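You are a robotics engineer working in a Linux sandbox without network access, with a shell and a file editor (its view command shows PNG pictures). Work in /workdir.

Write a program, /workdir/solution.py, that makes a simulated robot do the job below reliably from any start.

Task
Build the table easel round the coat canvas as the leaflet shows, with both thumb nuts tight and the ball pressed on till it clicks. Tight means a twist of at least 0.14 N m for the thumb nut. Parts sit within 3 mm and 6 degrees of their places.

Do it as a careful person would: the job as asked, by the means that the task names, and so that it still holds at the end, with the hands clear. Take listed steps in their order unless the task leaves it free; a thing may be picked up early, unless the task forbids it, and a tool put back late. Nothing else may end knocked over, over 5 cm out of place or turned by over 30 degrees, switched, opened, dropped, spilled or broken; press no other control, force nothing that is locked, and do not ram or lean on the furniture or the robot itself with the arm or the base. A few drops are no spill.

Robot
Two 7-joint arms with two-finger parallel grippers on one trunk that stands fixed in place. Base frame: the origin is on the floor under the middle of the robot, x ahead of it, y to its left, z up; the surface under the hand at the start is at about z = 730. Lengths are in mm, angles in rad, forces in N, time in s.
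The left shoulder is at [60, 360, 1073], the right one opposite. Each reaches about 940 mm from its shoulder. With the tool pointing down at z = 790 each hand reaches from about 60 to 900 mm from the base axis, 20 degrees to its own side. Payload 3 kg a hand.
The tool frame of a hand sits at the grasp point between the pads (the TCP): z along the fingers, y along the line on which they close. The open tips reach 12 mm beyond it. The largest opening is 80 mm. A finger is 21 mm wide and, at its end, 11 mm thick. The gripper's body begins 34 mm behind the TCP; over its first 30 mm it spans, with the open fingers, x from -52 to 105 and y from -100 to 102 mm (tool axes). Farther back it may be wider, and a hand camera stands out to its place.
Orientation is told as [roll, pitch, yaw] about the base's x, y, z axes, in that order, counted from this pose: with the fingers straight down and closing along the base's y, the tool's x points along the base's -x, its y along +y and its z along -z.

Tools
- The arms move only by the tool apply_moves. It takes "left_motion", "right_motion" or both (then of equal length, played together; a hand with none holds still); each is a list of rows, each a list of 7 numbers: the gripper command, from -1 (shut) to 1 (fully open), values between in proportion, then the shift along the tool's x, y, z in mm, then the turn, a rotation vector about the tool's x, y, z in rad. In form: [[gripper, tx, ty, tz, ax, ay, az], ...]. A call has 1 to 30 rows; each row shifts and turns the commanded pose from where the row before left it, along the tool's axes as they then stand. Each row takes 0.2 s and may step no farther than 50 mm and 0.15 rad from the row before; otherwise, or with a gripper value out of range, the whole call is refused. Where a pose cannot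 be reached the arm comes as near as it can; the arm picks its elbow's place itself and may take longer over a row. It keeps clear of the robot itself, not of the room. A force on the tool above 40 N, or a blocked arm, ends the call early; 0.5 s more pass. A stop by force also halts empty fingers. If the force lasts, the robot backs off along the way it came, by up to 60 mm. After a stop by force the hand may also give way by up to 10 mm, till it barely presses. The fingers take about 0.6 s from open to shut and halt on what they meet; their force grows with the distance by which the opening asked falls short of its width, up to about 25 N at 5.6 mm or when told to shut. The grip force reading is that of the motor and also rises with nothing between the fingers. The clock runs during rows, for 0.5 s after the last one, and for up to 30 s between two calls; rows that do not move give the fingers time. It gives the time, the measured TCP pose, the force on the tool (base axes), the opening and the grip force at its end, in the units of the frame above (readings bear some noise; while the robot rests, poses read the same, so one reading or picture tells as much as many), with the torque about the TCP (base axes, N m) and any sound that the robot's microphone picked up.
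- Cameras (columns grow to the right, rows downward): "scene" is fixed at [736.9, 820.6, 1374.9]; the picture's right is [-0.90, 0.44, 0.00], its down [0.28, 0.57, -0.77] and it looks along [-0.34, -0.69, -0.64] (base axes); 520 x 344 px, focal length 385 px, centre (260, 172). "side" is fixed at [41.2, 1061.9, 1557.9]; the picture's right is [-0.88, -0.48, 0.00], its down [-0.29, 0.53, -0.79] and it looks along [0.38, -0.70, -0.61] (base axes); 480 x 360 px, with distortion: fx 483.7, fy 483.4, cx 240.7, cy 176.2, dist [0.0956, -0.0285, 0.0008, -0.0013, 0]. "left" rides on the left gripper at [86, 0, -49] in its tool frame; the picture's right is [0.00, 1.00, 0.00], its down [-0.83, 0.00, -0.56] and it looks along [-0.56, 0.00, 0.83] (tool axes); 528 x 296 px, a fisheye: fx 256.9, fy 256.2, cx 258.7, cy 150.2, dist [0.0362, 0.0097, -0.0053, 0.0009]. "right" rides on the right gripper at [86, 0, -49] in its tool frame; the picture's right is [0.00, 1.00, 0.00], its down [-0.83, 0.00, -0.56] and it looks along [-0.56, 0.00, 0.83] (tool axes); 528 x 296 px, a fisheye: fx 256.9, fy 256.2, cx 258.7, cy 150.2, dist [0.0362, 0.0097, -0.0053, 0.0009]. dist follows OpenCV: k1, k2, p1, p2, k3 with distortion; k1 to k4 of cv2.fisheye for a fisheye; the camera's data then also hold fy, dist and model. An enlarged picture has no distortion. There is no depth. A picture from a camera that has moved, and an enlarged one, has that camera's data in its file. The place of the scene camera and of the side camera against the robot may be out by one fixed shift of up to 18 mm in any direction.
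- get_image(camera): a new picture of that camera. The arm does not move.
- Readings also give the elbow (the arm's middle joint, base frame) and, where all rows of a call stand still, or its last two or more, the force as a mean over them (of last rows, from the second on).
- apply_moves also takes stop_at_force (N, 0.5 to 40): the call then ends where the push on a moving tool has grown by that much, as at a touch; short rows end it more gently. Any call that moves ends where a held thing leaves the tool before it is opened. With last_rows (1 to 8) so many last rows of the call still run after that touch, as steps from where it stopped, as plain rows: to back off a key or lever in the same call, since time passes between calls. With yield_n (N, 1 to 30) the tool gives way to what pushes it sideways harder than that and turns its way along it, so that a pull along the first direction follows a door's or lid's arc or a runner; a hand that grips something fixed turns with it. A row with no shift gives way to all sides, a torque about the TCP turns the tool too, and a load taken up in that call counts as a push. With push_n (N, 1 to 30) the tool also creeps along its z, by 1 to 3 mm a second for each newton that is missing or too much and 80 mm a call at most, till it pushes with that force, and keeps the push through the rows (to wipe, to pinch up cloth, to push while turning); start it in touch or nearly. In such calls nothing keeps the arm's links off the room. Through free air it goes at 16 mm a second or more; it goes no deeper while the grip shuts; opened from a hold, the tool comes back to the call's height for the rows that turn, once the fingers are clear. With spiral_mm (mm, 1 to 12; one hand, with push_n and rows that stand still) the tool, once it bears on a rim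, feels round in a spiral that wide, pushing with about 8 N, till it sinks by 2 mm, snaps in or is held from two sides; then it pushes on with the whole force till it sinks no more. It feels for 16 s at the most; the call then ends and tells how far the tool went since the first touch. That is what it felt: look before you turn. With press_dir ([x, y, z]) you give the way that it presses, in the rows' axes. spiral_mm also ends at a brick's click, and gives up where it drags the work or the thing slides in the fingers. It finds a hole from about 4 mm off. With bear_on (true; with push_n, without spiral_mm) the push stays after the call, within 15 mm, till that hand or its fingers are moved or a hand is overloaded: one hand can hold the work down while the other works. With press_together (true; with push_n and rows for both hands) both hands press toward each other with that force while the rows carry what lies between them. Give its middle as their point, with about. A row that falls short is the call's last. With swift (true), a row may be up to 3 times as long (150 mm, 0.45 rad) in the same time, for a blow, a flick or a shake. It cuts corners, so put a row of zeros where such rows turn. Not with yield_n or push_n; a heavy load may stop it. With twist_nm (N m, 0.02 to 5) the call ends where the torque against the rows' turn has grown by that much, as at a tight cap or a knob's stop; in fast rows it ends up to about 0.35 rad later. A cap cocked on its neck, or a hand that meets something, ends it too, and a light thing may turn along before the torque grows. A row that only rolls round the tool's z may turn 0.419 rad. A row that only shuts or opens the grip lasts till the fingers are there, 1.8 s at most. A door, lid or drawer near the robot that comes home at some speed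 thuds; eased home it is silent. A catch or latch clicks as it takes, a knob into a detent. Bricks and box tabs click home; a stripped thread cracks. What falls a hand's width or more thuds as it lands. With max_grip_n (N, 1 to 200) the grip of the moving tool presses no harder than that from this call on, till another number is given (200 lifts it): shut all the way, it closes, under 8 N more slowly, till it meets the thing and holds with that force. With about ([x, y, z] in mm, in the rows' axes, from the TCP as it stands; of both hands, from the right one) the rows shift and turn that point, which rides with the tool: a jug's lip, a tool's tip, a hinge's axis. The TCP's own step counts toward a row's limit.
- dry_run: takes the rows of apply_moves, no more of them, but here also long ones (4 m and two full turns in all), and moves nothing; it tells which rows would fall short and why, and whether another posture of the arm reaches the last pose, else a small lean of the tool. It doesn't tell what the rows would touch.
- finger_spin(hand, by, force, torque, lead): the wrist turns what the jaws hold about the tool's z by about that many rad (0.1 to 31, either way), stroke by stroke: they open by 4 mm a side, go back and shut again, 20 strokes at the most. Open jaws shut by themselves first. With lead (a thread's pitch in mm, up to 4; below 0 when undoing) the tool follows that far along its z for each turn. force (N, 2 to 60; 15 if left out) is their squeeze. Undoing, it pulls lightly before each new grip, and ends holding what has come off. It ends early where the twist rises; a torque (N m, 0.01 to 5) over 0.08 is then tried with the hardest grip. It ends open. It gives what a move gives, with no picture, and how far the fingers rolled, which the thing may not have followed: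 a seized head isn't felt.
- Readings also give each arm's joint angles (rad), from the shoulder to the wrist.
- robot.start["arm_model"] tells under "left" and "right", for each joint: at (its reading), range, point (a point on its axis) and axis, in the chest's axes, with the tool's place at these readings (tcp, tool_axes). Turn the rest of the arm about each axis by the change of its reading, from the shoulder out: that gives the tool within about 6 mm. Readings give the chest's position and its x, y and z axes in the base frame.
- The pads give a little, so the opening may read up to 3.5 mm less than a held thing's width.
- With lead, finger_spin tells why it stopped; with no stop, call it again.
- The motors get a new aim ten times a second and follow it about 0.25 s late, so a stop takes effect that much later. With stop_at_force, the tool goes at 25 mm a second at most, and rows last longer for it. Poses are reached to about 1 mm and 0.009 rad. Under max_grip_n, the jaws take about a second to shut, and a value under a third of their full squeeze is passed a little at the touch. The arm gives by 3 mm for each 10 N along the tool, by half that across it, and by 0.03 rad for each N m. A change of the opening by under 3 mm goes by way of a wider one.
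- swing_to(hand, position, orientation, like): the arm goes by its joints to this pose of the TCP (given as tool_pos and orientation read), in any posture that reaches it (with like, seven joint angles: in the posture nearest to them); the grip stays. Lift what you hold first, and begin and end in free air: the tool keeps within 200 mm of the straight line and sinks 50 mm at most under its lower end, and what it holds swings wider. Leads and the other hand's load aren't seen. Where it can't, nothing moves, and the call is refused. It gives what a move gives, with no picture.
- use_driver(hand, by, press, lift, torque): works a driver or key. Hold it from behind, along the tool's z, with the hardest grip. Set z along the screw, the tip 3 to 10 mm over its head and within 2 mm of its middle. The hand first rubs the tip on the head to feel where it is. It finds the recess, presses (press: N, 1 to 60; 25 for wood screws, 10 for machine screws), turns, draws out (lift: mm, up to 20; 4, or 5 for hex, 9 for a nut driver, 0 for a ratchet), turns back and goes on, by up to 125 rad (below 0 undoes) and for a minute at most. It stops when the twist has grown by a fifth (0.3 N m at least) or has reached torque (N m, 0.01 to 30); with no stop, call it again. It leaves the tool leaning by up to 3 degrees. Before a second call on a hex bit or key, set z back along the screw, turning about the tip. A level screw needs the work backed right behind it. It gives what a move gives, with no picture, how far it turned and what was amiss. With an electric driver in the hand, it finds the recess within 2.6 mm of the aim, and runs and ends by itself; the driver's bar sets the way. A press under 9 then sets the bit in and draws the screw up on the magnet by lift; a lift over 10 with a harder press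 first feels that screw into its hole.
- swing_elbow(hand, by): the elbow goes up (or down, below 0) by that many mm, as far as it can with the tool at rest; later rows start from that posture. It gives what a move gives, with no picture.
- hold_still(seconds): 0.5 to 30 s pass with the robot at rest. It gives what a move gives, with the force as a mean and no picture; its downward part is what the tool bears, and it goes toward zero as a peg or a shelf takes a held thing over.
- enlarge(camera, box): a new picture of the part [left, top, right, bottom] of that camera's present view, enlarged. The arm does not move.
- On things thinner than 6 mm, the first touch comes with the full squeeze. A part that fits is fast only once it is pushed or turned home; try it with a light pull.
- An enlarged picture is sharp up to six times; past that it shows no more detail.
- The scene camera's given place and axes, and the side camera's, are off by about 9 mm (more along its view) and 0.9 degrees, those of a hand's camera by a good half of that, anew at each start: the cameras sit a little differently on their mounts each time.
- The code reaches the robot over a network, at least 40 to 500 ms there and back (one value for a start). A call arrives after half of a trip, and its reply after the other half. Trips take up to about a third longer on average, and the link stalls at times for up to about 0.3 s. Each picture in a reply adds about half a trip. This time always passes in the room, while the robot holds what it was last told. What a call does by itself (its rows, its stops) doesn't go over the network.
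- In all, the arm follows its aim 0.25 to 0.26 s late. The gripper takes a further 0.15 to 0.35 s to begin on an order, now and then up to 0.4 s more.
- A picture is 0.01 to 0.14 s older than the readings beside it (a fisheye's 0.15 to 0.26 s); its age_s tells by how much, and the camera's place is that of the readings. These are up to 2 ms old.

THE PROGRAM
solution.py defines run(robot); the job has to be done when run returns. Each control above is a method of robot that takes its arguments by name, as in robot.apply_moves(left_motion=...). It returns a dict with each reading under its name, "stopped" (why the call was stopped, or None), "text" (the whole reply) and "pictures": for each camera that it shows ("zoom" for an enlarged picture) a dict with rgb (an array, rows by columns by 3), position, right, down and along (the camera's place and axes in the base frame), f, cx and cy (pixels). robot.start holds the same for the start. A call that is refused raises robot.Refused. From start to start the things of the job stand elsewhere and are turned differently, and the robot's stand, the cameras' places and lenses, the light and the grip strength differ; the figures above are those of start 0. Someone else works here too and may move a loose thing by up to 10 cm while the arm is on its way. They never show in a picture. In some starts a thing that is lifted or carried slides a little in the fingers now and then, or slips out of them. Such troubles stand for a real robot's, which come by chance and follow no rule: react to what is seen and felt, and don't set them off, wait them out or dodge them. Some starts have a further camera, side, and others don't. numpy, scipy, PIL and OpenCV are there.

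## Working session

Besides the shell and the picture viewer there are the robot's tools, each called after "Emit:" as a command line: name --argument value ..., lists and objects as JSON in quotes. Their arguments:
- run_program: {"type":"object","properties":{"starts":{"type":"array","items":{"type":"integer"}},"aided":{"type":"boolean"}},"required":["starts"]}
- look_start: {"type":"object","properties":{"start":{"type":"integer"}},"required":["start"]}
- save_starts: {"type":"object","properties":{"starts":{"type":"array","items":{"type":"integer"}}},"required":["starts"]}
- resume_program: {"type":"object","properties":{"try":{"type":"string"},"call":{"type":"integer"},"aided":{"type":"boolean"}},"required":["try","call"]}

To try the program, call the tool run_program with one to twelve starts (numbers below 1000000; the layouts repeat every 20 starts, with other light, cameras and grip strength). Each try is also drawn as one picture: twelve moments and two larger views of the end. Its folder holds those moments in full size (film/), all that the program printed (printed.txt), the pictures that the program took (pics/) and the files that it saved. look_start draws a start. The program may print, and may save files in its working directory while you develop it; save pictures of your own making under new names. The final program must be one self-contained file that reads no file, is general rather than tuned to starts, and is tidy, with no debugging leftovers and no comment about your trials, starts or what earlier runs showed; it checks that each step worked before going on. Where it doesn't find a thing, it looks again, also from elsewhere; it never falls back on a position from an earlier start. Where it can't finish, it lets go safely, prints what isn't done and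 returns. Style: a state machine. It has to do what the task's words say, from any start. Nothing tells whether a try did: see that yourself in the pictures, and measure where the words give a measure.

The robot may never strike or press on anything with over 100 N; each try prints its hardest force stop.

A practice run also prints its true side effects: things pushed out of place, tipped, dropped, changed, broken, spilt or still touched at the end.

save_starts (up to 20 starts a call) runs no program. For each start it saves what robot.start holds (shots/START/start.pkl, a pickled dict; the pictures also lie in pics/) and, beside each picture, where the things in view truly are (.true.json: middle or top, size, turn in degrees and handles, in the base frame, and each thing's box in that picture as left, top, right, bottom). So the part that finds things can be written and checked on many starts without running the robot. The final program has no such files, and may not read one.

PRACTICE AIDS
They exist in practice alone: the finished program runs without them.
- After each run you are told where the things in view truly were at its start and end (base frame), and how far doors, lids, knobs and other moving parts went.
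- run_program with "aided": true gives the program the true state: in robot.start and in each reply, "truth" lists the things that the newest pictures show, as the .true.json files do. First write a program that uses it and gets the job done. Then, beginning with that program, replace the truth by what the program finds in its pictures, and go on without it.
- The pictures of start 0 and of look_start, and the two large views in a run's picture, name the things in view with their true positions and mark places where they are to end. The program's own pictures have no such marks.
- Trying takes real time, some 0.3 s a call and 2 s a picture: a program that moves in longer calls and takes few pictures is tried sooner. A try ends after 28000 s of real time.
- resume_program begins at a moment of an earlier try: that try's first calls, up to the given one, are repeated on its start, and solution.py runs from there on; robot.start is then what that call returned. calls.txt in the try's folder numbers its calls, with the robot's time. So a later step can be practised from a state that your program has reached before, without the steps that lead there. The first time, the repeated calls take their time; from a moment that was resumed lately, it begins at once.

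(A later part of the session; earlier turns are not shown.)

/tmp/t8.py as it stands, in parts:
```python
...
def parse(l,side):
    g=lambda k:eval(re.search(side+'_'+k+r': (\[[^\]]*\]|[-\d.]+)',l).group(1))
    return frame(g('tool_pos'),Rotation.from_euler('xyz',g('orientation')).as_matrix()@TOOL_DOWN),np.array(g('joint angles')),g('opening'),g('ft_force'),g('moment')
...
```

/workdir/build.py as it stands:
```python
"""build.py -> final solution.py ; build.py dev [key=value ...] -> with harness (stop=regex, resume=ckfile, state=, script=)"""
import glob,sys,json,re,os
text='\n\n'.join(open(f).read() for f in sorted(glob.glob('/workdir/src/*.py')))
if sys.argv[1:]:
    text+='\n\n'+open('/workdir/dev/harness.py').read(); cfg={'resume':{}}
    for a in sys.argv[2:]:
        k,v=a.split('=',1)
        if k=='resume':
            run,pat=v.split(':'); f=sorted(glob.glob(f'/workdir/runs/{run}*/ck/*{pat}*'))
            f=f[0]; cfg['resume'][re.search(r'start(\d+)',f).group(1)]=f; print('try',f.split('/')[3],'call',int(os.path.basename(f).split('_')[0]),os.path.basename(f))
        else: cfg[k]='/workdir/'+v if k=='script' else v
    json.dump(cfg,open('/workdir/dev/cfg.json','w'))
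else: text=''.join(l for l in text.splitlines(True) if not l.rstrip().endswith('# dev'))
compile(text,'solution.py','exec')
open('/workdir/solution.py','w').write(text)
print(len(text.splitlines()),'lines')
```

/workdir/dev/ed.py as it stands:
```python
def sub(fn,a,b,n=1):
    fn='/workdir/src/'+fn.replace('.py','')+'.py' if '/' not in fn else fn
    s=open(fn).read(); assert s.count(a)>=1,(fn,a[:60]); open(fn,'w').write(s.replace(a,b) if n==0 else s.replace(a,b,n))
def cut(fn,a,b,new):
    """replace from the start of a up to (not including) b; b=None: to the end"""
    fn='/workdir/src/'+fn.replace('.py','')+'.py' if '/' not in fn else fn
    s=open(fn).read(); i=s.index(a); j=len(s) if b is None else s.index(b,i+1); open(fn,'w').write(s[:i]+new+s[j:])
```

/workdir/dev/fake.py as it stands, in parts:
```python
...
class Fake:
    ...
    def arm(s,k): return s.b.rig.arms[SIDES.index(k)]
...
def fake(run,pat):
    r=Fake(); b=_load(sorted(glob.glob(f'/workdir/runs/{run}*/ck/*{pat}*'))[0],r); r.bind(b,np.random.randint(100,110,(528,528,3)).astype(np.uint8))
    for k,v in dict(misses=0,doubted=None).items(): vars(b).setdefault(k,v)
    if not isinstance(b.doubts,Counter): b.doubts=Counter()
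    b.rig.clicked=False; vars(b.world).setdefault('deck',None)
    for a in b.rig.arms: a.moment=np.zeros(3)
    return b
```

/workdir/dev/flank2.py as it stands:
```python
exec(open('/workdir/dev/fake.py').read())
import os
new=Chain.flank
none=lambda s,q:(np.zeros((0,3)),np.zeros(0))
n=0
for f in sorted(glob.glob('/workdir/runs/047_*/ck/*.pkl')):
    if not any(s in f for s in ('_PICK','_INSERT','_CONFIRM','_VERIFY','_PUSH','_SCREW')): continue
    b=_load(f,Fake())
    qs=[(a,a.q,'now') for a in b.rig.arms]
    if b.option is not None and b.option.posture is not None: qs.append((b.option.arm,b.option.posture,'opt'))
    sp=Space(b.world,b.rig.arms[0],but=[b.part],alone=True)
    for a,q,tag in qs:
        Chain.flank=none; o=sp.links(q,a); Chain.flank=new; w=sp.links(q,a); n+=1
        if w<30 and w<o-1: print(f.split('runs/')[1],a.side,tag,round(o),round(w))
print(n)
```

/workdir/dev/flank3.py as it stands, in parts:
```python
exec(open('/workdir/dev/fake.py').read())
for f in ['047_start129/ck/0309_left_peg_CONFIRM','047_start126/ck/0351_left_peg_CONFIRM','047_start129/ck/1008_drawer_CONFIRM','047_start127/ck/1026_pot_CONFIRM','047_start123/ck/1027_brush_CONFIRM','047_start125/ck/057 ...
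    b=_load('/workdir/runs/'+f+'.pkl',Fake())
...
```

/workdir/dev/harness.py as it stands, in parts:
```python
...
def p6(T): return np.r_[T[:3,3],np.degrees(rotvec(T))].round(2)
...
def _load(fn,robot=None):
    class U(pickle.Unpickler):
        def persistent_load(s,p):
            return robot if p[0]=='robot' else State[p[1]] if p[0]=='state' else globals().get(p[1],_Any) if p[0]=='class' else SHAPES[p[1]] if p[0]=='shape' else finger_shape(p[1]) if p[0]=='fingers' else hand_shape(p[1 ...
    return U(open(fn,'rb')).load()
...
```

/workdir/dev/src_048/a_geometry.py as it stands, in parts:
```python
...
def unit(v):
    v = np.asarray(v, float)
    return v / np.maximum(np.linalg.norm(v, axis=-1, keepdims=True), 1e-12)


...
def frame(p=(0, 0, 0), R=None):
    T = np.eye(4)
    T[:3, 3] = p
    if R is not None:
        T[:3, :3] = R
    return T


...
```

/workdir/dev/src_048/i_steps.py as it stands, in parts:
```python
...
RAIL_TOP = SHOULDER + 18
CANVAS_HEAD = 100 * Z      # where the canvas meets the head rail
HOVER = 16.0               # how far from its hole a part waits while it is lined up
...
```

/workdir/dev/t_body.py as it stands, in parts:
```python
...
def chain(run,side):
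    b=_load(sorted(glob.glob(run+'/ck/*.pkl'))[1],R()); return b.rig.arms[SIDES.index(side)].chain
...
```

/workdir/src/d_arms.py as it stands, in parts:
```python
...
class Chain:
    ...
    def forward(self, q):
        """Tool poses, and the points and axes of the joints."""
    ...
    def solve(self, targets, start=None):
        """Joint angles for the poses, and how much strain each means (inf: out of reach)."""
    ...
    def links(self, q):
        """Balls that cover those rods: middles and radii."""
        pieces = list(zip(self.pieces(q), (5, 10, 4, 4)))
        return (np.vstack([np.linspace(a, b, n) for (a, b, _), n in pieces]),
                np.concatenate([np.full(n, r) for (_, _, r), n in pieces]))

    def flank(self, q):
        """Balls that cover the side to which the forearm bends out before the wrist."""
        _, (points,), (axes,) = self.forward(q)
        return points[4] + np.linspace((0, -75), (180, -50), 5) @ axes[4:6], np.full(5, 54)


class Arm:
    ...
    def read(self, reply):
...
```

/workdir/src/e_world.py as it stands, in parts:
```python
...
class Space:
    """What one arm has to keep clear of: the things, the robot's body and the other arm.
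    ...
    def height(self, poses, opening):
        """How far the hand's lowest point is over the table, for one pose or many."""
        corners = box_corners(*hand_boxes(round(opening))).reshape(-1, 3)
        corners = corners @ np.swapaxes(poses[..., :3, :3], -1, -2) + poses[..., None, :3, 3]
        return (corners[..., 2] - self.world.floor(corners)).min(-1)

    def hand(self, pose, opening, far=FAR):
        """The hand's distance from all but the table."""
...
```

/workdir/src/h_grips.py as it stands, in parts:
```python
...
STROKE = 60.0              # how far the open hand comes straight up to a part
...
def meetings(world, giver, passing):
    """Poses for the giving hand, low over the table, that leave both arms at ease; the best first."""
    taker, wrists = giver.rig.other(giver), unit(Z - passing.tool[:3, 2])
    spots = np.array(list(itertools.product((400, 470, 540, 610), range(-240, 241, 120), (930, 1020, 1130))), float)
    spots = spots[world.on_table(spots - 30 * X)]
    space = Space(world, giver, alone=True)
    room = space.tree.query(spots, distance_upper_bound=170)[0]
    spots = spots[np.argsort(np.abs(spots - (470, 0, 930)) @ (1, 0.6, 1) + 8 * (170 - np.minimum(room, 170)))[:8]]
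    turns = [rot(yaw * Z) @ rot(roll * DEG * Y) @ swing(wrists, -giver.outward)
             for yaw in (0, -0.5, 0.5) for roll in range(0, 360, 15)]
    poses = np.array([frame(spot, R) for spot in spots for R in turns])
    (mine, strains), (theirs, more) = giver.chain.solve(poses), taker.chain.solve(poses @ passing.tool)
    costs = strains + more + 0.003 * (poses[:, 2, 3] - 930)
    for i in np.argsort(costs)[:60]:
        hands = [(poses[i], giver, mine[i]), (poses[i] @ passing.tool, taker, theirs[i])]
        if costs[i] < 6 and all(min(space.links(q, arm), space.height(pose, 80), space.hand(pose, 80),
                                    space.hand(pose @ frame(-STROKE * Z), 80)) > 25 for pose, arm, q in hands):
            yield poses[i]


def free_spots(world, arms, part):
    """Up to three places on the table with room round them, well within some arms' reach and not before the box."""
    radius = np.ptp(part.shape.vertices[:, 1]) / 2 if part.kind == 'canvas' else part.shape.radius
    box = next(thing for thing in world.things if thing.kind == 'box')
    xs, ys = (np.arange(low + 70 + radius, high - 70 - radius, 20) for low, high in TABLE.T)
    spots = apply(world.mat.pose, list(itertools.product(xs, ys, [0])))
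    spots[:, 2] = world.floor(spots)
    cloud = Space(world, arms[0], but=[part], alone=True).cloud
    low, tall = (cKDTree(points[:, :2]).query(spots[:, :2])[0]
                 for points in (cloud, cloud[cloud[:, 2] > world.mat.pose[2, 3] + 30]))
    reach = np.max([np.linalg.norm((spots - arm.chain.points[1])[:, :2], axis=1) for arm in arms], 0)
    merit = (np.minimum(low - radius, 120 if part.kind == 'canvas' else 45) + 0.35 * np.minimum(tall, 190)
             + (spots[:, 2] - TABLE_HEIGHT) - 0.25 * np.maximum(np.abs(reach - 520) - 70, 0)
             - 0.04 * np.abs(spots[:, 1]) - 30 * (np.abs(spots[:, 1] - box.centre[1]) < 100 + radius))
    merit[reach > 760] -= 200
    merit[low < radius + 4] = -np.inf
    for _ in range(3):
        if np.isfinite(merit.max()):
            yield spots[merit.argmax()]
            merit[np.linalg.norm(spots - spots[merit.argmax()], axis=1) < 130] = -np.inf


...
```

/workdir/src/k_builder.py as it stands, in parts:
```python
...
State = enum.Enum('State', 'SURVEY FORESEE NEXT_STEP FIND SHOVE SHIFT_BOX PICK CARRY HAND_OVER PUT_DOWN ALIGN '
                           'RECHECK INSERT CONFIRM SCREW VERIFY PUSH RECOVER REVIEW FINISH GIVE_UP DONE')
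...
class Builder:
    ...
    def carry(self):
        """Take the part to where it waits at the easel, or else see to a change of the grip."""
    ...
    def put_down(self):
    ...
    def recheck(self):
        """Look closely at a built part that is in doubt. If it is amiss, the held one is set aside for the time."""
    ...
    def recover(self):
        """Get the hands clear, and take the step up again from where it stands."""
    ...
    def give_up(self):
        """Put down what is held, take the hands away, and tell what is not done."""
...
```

View /workdir/view/f.png

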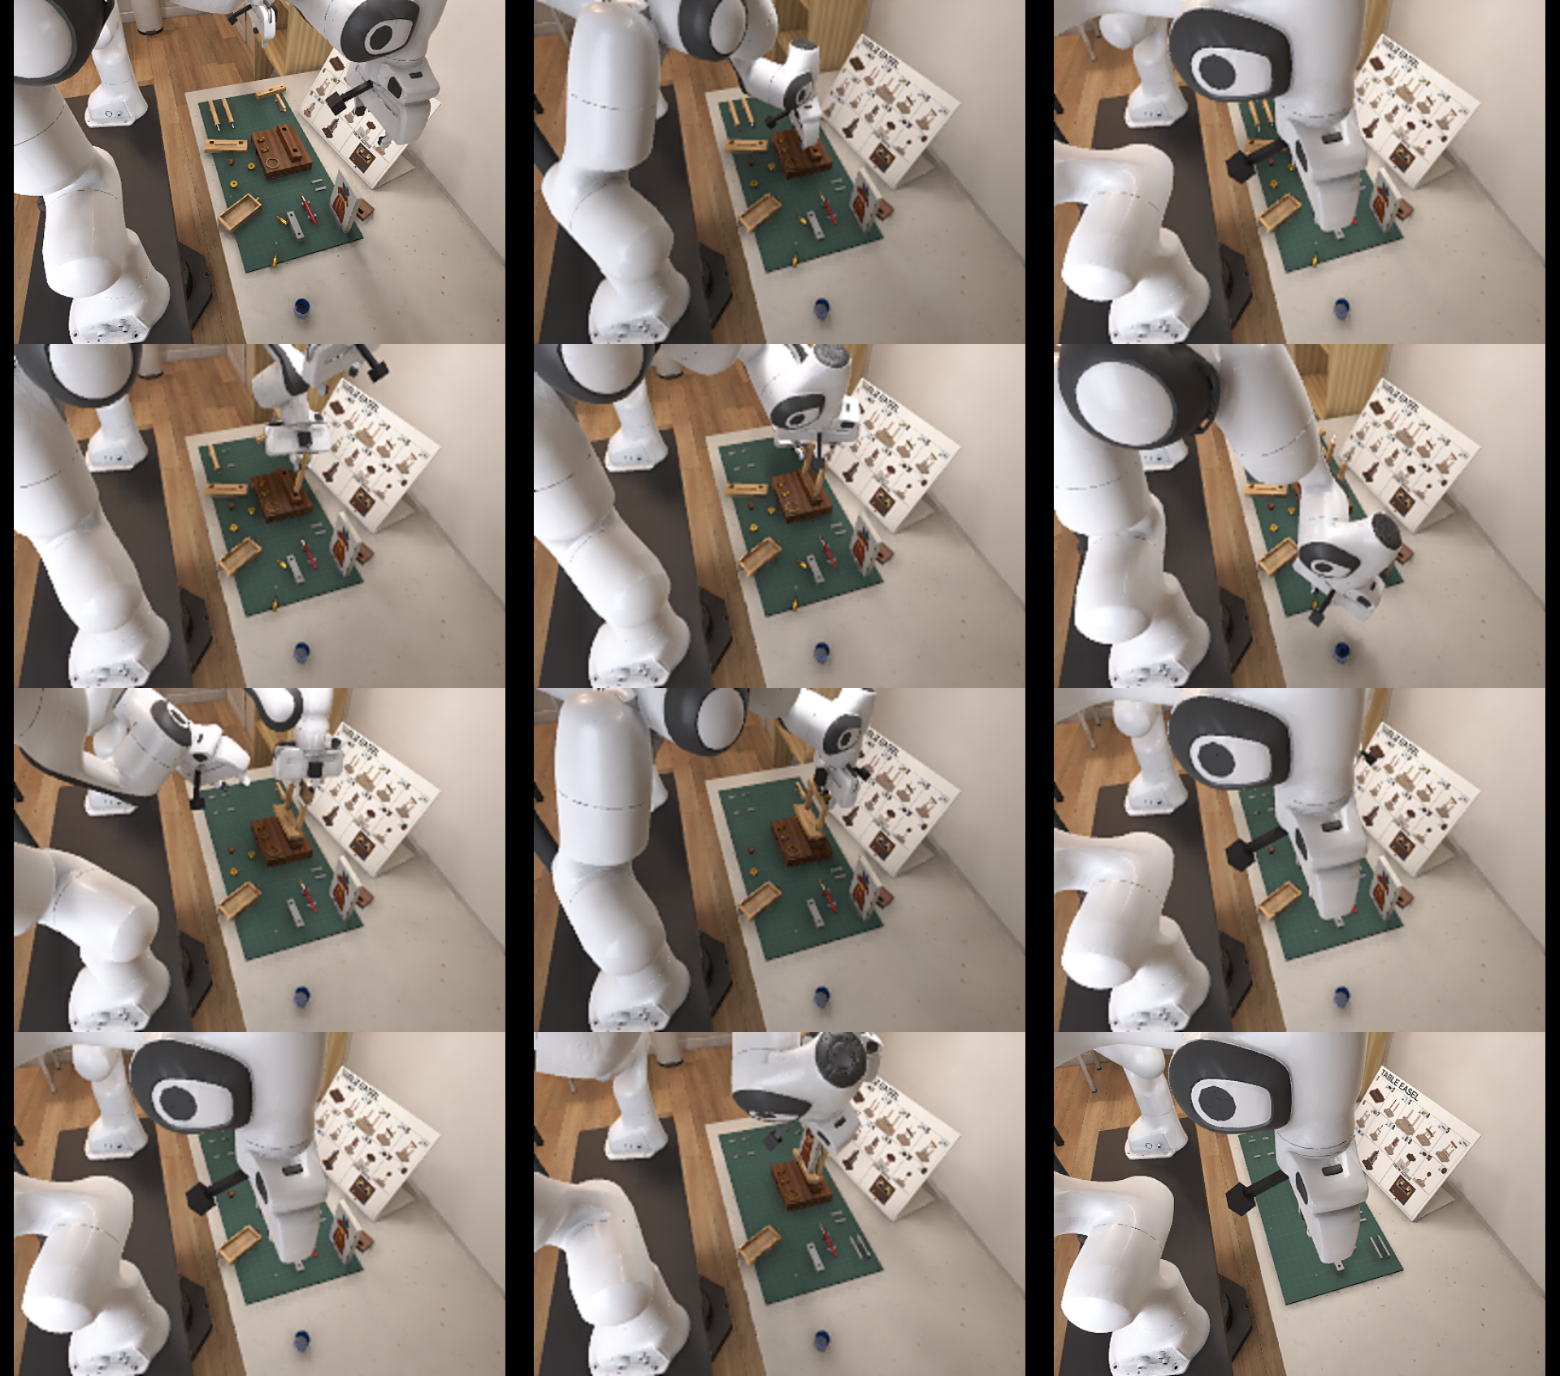

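```bash
cd /workdir; cat > /tmp/e.py <<'EOF'
exec(open('/workdir/dev/ed.py').read())
sub('d_arms','''        """Balls that cover the side to which the forearm bends out before the wrist."""
        _, (points,), (axes,) = self.forward(q)
        return points[4] + np.linspace((0, -75), (180, -50), 5) @ axes[4:6], np.full(5, 54)
''','''        """Balls that cover the inner side of the forearm, to which it bends out before the wrist."""
        _, (points,), (axes,) = self.forward(q)
        back, inward = unit(points[3] - points[4]), -np.sign(points[0, 1]) * axes[5]
        return points[4] + np.linspace((0, 75), (180, 50), 5) @ (back, inward), np.full(5, 54)
''')
EOF
python3 /tmp/e.py; time python3 dev/flank2.py | tail -70
```

```text
047_start125/ck/0783_mast_PICK.pkl left opt 40 24
047_start127/ck/0730_mast_PICK.pkl left opt 40 27
2253
real	0m10.030s
user	0m9.407s
sys	0m0.633s
```

```bash
cd /workdir; cat > /tmp/e.py <<'EOF'
exec(open('/workdir/dev/ed.py').read())
sub('d_arms','''        back, inward = unit(points[3] - points[4]), -np.sign(points[0, 1]) * axes[5]
        return points[4] + np.linspace((0, 75), (180, 50), 5) @ (back, inward), np.full(5, 54)
''','''        mirror = np.sign(points[0, 1])
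        return points[4] + mirror * np.linspace((0, -75), (180, -50), 5) @ axes[4:6], np.full(5, 54)
''')
EOF
python3 /tmp/e.py; python3 dev/flank2.py | tail -20; grep -c "was blocked" runs/04[4-8]_*/replies.txt | grep -v ":0"; grep -l "leant on" runs/04[0-8]_*/replies.txt; grep -o "stopped in row.*" runs/048_start135/replies.txt | grep blocked | cut -c1-250
```

```text
047_start125/ck/0783_mast_PICK.pkl left opt 40 24
047_start127/ck/0730_mast_PICK.pkl left opt 40 27
2253
runs/041_start113/replies.txtgrep: runs/048_start135/replies.txt: No such file or directory
```

```bash
cd /workdir; grep "leant on" runs/041_start113/replies.txt | head -2 | cut -c1-900; ls runs/041_start113/ck | head -0; grep -n "TROUBLE" runs/041_start113/log.txt | head | cut -c1-220
```

```text
536 apply_moves {'right_motion': '8 rows'} clock: 1117.2 | left_tool_pos: [460.9, 257.2, 921.8] | left_orientation: [-1.231, -0.986, -0.119] | left_ft_force: [0.0, -0.6, 0.6] | left_moment: [0.01, 0.0, -0.01] | left_opening: 21.6 | left_grip_force: 35.0 | left_joint angles: [-0.326, 0.171, 0.101, 2.611, 1.442, 1.403, -2.217] | right_tool_pos: [513.4, 201.0, 942.8] | right_orientation: [1.323, 0.672, 0.677] | right_ft_force: [-0.2, 0.6, -0.5] | right_moment: [-0.01, -0.02, 0.04] | right_opening: 35.7 | right_grip_force: 0.1 | right_joint angles: [0.518, 0.96, 0.136, 1.232, 1.185, 1.587, 0.058] | right joints allow a turn about the tool's z of: [1.92, -3.84] | the right wrist leant on something, up to 6 N
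537 swing_to {'hand': 'right', 'position': [549.1697466061971, -162.26492064380227, 1120.1156091159792], 'orientation': [0.6116416141556056, 0.26039285106129517, 0.23632876947996856], 'like': [0.1031622271683918, 0.04883222191232278, 0.0679417340472078, 1.9183936231476078, 0.592519770091194, 1.4931493830994285, -0.1266983586479447]} clock: 1119.7 | left_tool_pos: [460.9, 257.0, 921.7] | left_orientation: [-1.231, -0.986, -0.12] | left_ft_force: [1.1, 0.8, 1.0] | left_moment: [-0.01, -0.03, 0.01] | left_opening: 21.6 | left_grip_force: 34.9 | left_joint angles: [-0.326, 0.169, 0.101, 2.613, 1.442, 1.403, -2.217] | right_tool_pos: [548.6, -162.5, 1121.1] | right_orientation: [0.615, 0.262, 0.232] | right_ft_force: [-0.2, 0.3, 0.5] | right_moment: [-0.04, 0.03, 0.03] | right_opening: 35.7 | right_grip_force: 0.0 | right_joint angles: [0.19, 0.047, -0.023, 1.92, 0.599, 1.497, -0.126] | the r
225:[480 964s] TROUBLE the nut slipped out of the fingers
465:[1008 2185s] TROUBLE the drawer slipped out of the fingers
525:[1113 2403s] TROUBLE the pot slipped out of the fingers
528:[1188 2521s] TROUBLE no pot is in sight
531:[1257 2636s] TROUBLE no pot is in sight
534:[1320 2730s] TROUBLE no pot is in sight
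537:[1390 2845s] TROUBLE no pot is in sight
540:[1456 2951s] TROUBLE no pot is in sight
543:[1525 3062s] TROUBLE no pot is in sight
546:[1594 3178s] TROUBLE no pot is in sight
```

```bash
cd /workdir; ls runs/041_start113/ck 2>/dev/null | grep "^05[0-4]"; cat > /tmp/t.py <<'EOF'
exec(open('/workdir/dev/fake.py').read())
b=_load(sorted(glob.glob('/workdir/runs/047_start133/ck/*left_thumb_nut_PICK*'))[0],Fake())
a=b.rig.arms[1]; sp=Space(b.world,a,alone=True)
for q in ([0.518, 0.96, 0.136, 1.232, 1.185, 1.587, 0.058],):
    q=np.array(q); T,p,ax=a.chain.forward(q); print(p6(T[0]),p[0,4],p[0,6])
    for balls,r in (a.chain.links(q),a.chain.flank(q)):
        d,i=sp.tree.query(balls); print((d-r).round(),sp.cloud[i[np.argmin(d-r)]])
EOF
python3 /tmp/t.py; grep "^53[3-6] " runs/041_start113/replies.txt | grep -o "^53. [a-z_]*\|right_joint angles: [^|]*"
```

```text
0512_right_thumb_nut_CARRY.pkl
0512_right_thumb_nut_HAND_OVER.pkl
0538_right_thumb_nut_CARRY.pkl
0542_right_thumb_nut_ALIGN.pkl
[ 514.02  200.28  942.67    8.01 -109.71  -65.54] [ 609.24   17.82 1033.36] [586.68 134.32 961.94]
[416. 412. 419. 435. 447. 384. 345. 304. 264. 225. 187. 152. 120.  91.  56.  66.  40.  17.  -1.   4.  11.  24.  41.] [673.18  44.77 934.83]
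[108. 136. 171. 200. 231.] [685.34  30.25 943.55]
533 apply_moves
right_joint angles: [0.59, 0.944, 0.155, 1.297, 1.225, 1.497, 0.035] 
534 apply_moves
right_joint angles: [0.59, 0.944, 0.155, 1.295, 1.225, 1.497, 0.035] 
535 apply_moves
right_joint angles: [0.59, 0.942, 0.155, 1.297, 1.227, 1.496, 0.035] 
536 apply_moves
right_joint angles: [0.518, 0.96, 0.136, 1.232, 1.185, 1.587, 0.058] 
```

```bash
cd /workdir; cat > /tmp/e.py <<'EOF'
exec(open('/workdir/dev/ed.py').read())
cut('h_grips','''    for i in np.argsort(costs)[:60]:
        hands = [''','''

def free_spots''','''
    def clear(arm, pose, q):
        out = pose @ frame(-STROKE * Z)
        return (min(space.links(q, arm), space.height(pose, 80), space.hand(pose, 80), space.hand(out, 80)) > 25
                and space.links(arm.chain.solve(out, q)[0][0], arm) > 12)

    for i in np.argsort(costs)[:60]:
        if costs[i] < 6 and clear(giver, poses[i], mine[i]) and clear(taker, poses[i] @ passing.tool, theirs[i]):
            yield poses[i]
''')
EOF
python3 /tmp/e.py; cat > /tmp/t.py <<'EOF'
exec(open('/workdir/dev/fake.py').read())
for f in sorted(glob.glob('/workdir/runs/04[1-7]_*/ck/*HAND_OVER*'))[-40:]:
    try: b=_load(f,Fake())
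    except Exception as e: print('x',e); continue
    vars(b.world).setdefault('deck',None)
    m=list(itertools.islice(meetings(b.world,b.arm,b.option),12))
    print(f.split('runs/')[1],len(m),m and m[0][:3,3])
EOF
time python3 /tmp/t.py
cat > /tmp/t2.py <<'EOF'
exec(open('/workdir/dev/fake.py').read())
note=lambda *a:None; snap=lambda *a:None; checkpoint=lambda b:None
for run,pat,doubt in (('047_start123','canvas_ALIGN','left peg'),('047_start130','canvas_ALIGN','head rail'),('047_start129','mast_ALIGN','ledge')):
    b=fake(run,pat); b.trusted=[]; b.doubted=doubt; t=time.time()
    print(run,pat,list(b.easel.parts)[:12])
    s=b.recheck(); print(' recheck ->',s,[e.kind for e in b.errands],b.doubted,round(time.time()-t,1))
    s=b.carry(); print(' carry ->',s,p6(b.option.tool),round(time.time()-t,1))
    try: s=b.put_down(); print(' put ->',s)
    except Trouble as e: print(' put trouble',e)
    b.failed=State.PUT_DOWN; print(' recover',b.recover(),round(time.time()-t,1))
    print(' give up',b.give_up(),[(a.held and a.held.kind,p6(a.pose)) for a in b.rig.arms],round(time.time()-t,1), b.part.centre)
EOF
time python3 /tmp/t2.py
```

```text
041_start113/ck/0512_right_thumb_nut_HAND_OVER.pkl 12 [470. 240. 930.]
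041_start114/ck/0239_right_peg_HAND_OVER.pkl 12 [ 470. -240.  930.]
041_start116/ck/0284_right_peg_HAND_OVER.pkl 12 [ 470. -240.  930.]
042_start112/ck/0354_left_peg_HAND_OVER.pkl 12 [400. 240. 930.]
042_start112/ck/0371_left_peg_HAND_OVER.pkl 12 [ 400. -120.  930.]
047_start125/ck/0474_head_rail_HAND_OVER.pkl 12 [ 470. -240.  930.]
047_start128/ck/0204_right_peg_HAND_OVER.pkl 12 [470. 240. 930.]
047_start128/ck/0773_mast_HAND_OVER.pkl 12 [540. 120. 930.]
047_start128/ck/0789_mast_HAND_OVER.pkl 12 [540. 120. 930.]
047_start129/ck/0206_right_peg_HAND_OVER.pkl 12 [400. 120. 930.]
047_start130/ck/0303_left_peg_HAND_OVER.pkl 12 [470. 240. 930.]
047_start130/ck/0966_ball_HAND_OVER.pkl 12 [ 470. -240.  930.]
047_start123 canvas_ALIGN ['box', 'right upright', 'left upright', 'right peg', 'left peg', 'ledge', 'head rail', 'right thumb nut', 'left thumb nut', 'mast']
real	0m8.536s
user	0m8.273s
sys	0m0.112s
Traceback (most recent call last):
  File "/tmp/t2.py", line 6, in <module>
    s=b.recheck(); print(' recheck ->',s,[e.kind for e in b.errands],b.doubted,round(time.time()-t,1))
  File "/workdir/src/k_builder.py", line 349, in recheck
    if self.locate(step, part, views) and self.easel.shortfall(step, part) < 2.5:
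       ~~~~~~~~~~~^^^^^^^^^^^^^^^^^^^
  File "/workdir/src/k_builder.py", line 126, in locate
    views = self.with_box(views)
  File "/workdir/src/k_builder.py", line 98, in with_box
    self.easel.follow_box(views)
    ~~~~~~~~~~~~~~~~~~~~~^^^^^^^
  File "/workdir/src/i_steps.py", line 139, in follow_box
    raise Trouble('the box is no longer where it was')
Trouble: the box is no longer where it was

real	0m5.294s
user	0m5.218s
sys	0m0.249s
```

```bash
cd /workdir; sed -i 's/^note=lambda.*/note=lambda *a:None; snap=lambda *a:None; checkpoint=lambda b:None; Easel.follow_box=lambda s,v:None/' /tmp/t2.py; time python3 /tmp/t2.py; sed -n 60,158p src/i_steps.py
```

```text
047_start123 canvas_ALIGN ['box', 'right upright', 'left upright', 'right peg', 'left peg', 'ledge', 'head rail', 'right thumb nut', 'left thumb nut', 'mast']
 recheck -> State.CARRY ['canvas'] left peg 3.6
 carry -> State.PUT_DOWN [ 639.76 -439.48  871.9  -116.4   116.4    20.53] 4.3
 put trouble the table was not felt
 recover State.CARRY 6.7
Not done: canvas, clamp, ball, drawer, pot, brush
 give up State.DONE [(None, array([ 340.,  450., 1150.,    0.,  180.,    0.])), (None, array([ 340., -450., 1150.,    0.,  180.,    0.]))] 11.5 [ 639.76 -405.32  297.08]
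047_start130 canvas_ALIGN ['box', 'right upright', 'left upright', 'right peg', 'left peg', 'ledge', 'head rail', 'right thumb nut', 'left thumb nut', 'mast']
 recheck -> State.CARRY ['canvas'] head rail 3.3
 carry -> State.PUT_DOWN [ 534.26 -565.86  871.95  -82.73  139.47   14.59] 3.7
 put trouble the table was not felt
 recover State.CARRY 6.1
Not done: canvas, clamp, ball, drawer, pot, brush
 give up State.DONE [(None, array([ 340.,  450., 1150.,    0.,  180.,    0.])), (None, array([ 340., -450., 1150.,    0.,  180.,    0.]))] 10.1 [ 550.74 -535.69  297.14]
047_start129 mast_ALIGN ['box', 'right upright', 'left upright', 'right peg', 'left peg', 'ledge', 'head rail', 'right thumb nut', 'left thumb nut']
 recheck -> State.CARRY ['mast'] ledge 2.5
 carry -> State.PUT_DOWN [ 584.19 -535.24  746.79   -0.   -160.      0.  ] 4.7
 put trouble the table was not felt
 recover State.CARRY 7.6
Not done: mast, canvas, clamp, ball, drawer, pot, brush
 give up State.DONE [(None, array([ 340.,  450., 1150.,    0.,  180.,    0.])), (None, array([ 605.55, -549.45,  279.85,  -37.87, -141.38,  -11.71]))] 14.2 [ 580.92 -535.24  240.65]
def offsets_in(step):
    """A part's offsets from its place: where the hand may let it go, and on out to where it waits."""
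    offsets = [short * unit(step.way[0]) for short in FITS[step.kind].let_go]
    stops = [offsets[-1], *step.way]
    stops.append(stops[-1] + HOVER * unit(stops[-1] - stops[-2]))
    for a, b in zip(stops, stops[1:]):
        offsets += list(np.linspace(a, b, int(np.linalg.norm(b - a) / 18) + 2)[1:])
    return offsets


class Easel:
    """The box and the parts that are built on it, by the names of their steps."""

    def __init__(self, world, box):
        self.world, self.box, self.parts = world, box, {'box': box}
        self.lost = False

    def place_on(self, name, step):
        return self.parts[name].pose @ inv(PLACES[name]) @ step.place

    def place(self, step, offset=(0, 0, 0)):
        """A part's pose at an offset from its place, going by how the parts that carry it really stand."""
        if step.kind == 'canvas':                          # it leans toward the head rail, however the ledge droops
            foot, head = self.place_on('ledge', step), apply(self.place_on('head rail', step), CANVAS_HEAD)
            return tool_frame(foot[:3, 3], head - foot[:3, 3], foot[:3, 1]) @ frame(offset)
        poses = [self.place_on(name, step) @ frame(offset) for name in step.on]
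        if len(poses) == 1:
            return poses[0]
        right, left = (apply(pose, y * Y) for pose, y in zip(poses, SIDE_Y.values()))
        return tool_frame((right + left) / 2, poses[0][:3, 2] + poses[1][:3, 2], left - right)

    def miss(self, step, part, point=np.zeros(3)):
        """How far a point of a part is short of its place along the way in, and its offset across that way."""
        axis = unit(step.way[0])
        offset = apply(inv(self.place(step)) @ part.pose, point) - point
        return offset @ axis, offset - (offset @ axis) * axis

    def shortfall(self, step, part):
        """How far a part is from being home. The canvas is also short of it while it stands too steep."""
        depth, aside = self.miss(step, part, CANVAS_HEAD * (step.kind == 'canvas'))
        return max(depth, -aside[0]) if step.kind == 'canvas' else depth

    def berth(self, world, rig, step, part):
        """Where a step's part is built in."""
        return Berth(world, rig, part, [self.place(step, offset) for offset in offsets_in(step)], (10, 6),
                     len(FITS[step.kind].let_go), watched=True)

    def shuts_in(self, rig, part):
        """Whether the box or the easel will be in the way of taking a loose part up, by the time of its turn."""
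        turn_of_part = max((i for i, step in enumerate(STEPS) if step.kind == part.kind), default=0)
        now, then = (self.world.without(*self.world.loose()) for _ in range(2))
        then.things += [Thing(step.kind, self.box.pose @ step.place) for step in STEPS[:turn_of_part]]
        later = awkwardness(then, rig, part)
        return later > 3 and later > min(awkwardness(now, rig, part) + 2, HOPELESS - 1)

    def ties(self, step, part, slack=0.0):
        """What binds a part to those that carry it, if it may be short of its place by about slack."""
        play = FITS[step.kind].play + np.r_[slack * np.abs(unit(step.way[0])), 0, 0, 0]
        short = self.miss(step, part)[0] * unit(step.way[0]) * (slack > 0)
        joints = [y * Y for y in SIDE_Y.values()] if len(step.on) > 1 else [0 * Y]
        return [Tie(part, self.parts[name], inv(PLACES[name]) @ step.place @ frame(short),
                    certainty(play, part, part.pose @ frame(joint))) for name, joint in zip(step.on, joints)]

    def move_to(self, pose):
        self.lost, change = False, pose @ inv(self.box.pose)
        for part in self.parts.values():
            part.pose = change @ part.pose

    def follow_box(self, views):
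        """The box can slide: move it, with all that is on it, to where the pictures show it."""
        box, others = self.box, self.world.screens(self.box)
        starts = [shifted(box.pose, offset) for offset in (0 * X, 6 * X, -6 * X, 6 * Y, -6 * Y)]
        pose, share = best_fit(box.shape, starts, views, others, (4, 4, 0.05, 1e-4, 1e-4, 0.03), 0.08)
        count = agreement(box.shape, pose, views, others)[1]
        note('box', p6(inv(box.pose) @ pose), share, count)  # dev
        if count > 80 and share > 0.45 and (np.array(gap(pose, box.pose)) > (2.0, 0.015)).any():
            self.move_to(pose)
        if count > 200 and share < 0.35:
            self.lost = True
            raise Trouble('the box is no longer where it was')

    def measure(self, views, more=()):
        """Renew the poses of all that is built, and of the things in further ties, from the same pictures."""
        ties = [Tie(self.box, None, self.box.pose, certainty((1, 1, 0.05, 1e-4, 1e-4, 0.008))), *more]
        tied = [None, *(tie.thing for tie in more)]
        ties += [tie for step in STEPS if self.parts.get(step.name) not in tied
                 for tie in self.ties(step, self.parts[step.name])]
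        adjust(ties, views, (4, 3, 2, 1.5, 1, 0.7), self.world.standing())
        note('easel', p6(self.box.pose), [p6(inv(v.given @ v.camera.offset) @ v.pose)[:3] for v in views])  # dev

    def doubtful(self, views, least):
        """The names of the built parts of whose edges the views bear out less than that share."""
        seen = {name: agreement(part.shape, part.pose, views, self.world.screens(part), 0.7)
                for name, part in self.parts.items() if part is not self.box}
        note('shares', ' '.join(f'{name[:7]}:{share:.2f}/{count}' for name, (share, count) in seen.items() if count > 20 and share < 0.7))  # dev
        return [name for name, (share, count) in seen.items() if count >= 40 and share < least]

    def carries_others(self, name):
        return any(name in step.on for step in STEPS if step.name in self.parts)
real	0m37.351s
user	0m37.118s
sys	0m0.344s
```

```bash
cd /workdir; python3 build.py; python3 -c "
import ast,sys
s=open('solution.py').read(); ast.parse(s); print(len(s.splitlines()), max(map(len,s.splitlines())), 'dev' in s, 'open(' in s)"; grep -n "dev\b\|note(\|snap(\|checkpoint" solution.py | head; cp solution.py dev/final_v2.py; rm -rf dev/src_050; cp -r src dev/src_050; head -30 solution.py; df -h /workdir | tail -1
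```

```text
3466 lines
3466 120 False False
"""Builds the table easel round the coat canvas, in the leaflet's order.

The hands' cameras find the mat, the box and the loose parts by fitting models of their edges. For each
step a state machine (Builder) picks the part up, measures it in the fingers, feels it into its place,
checks that it is there, and takes the step up again if it is not.
"""

import contextlib
import enum
import functools
import itertools
from collections import Counter, namedtuple

import cv2
import numpy as np
from scipy.linalg import block_diag
from scipy.spatial import ConvexHull, cKDTree
from scipy.spatial.transform import Rotation

# ---------------------------------------------------------------------------
# Poses (4 x 4 matrices, mm)
# ---------------------------------------------------------------------------

X, Y, Z = np.eye(3)
DEG = np.pi / 180


def unit(v):
    v = np.asarray(v, float)
    return v / np.maximum(np.linalg.norm(v, axis=-1, keepdims=True), 1e-12)
/dev/vda        252G   41G   41G  51% /
```

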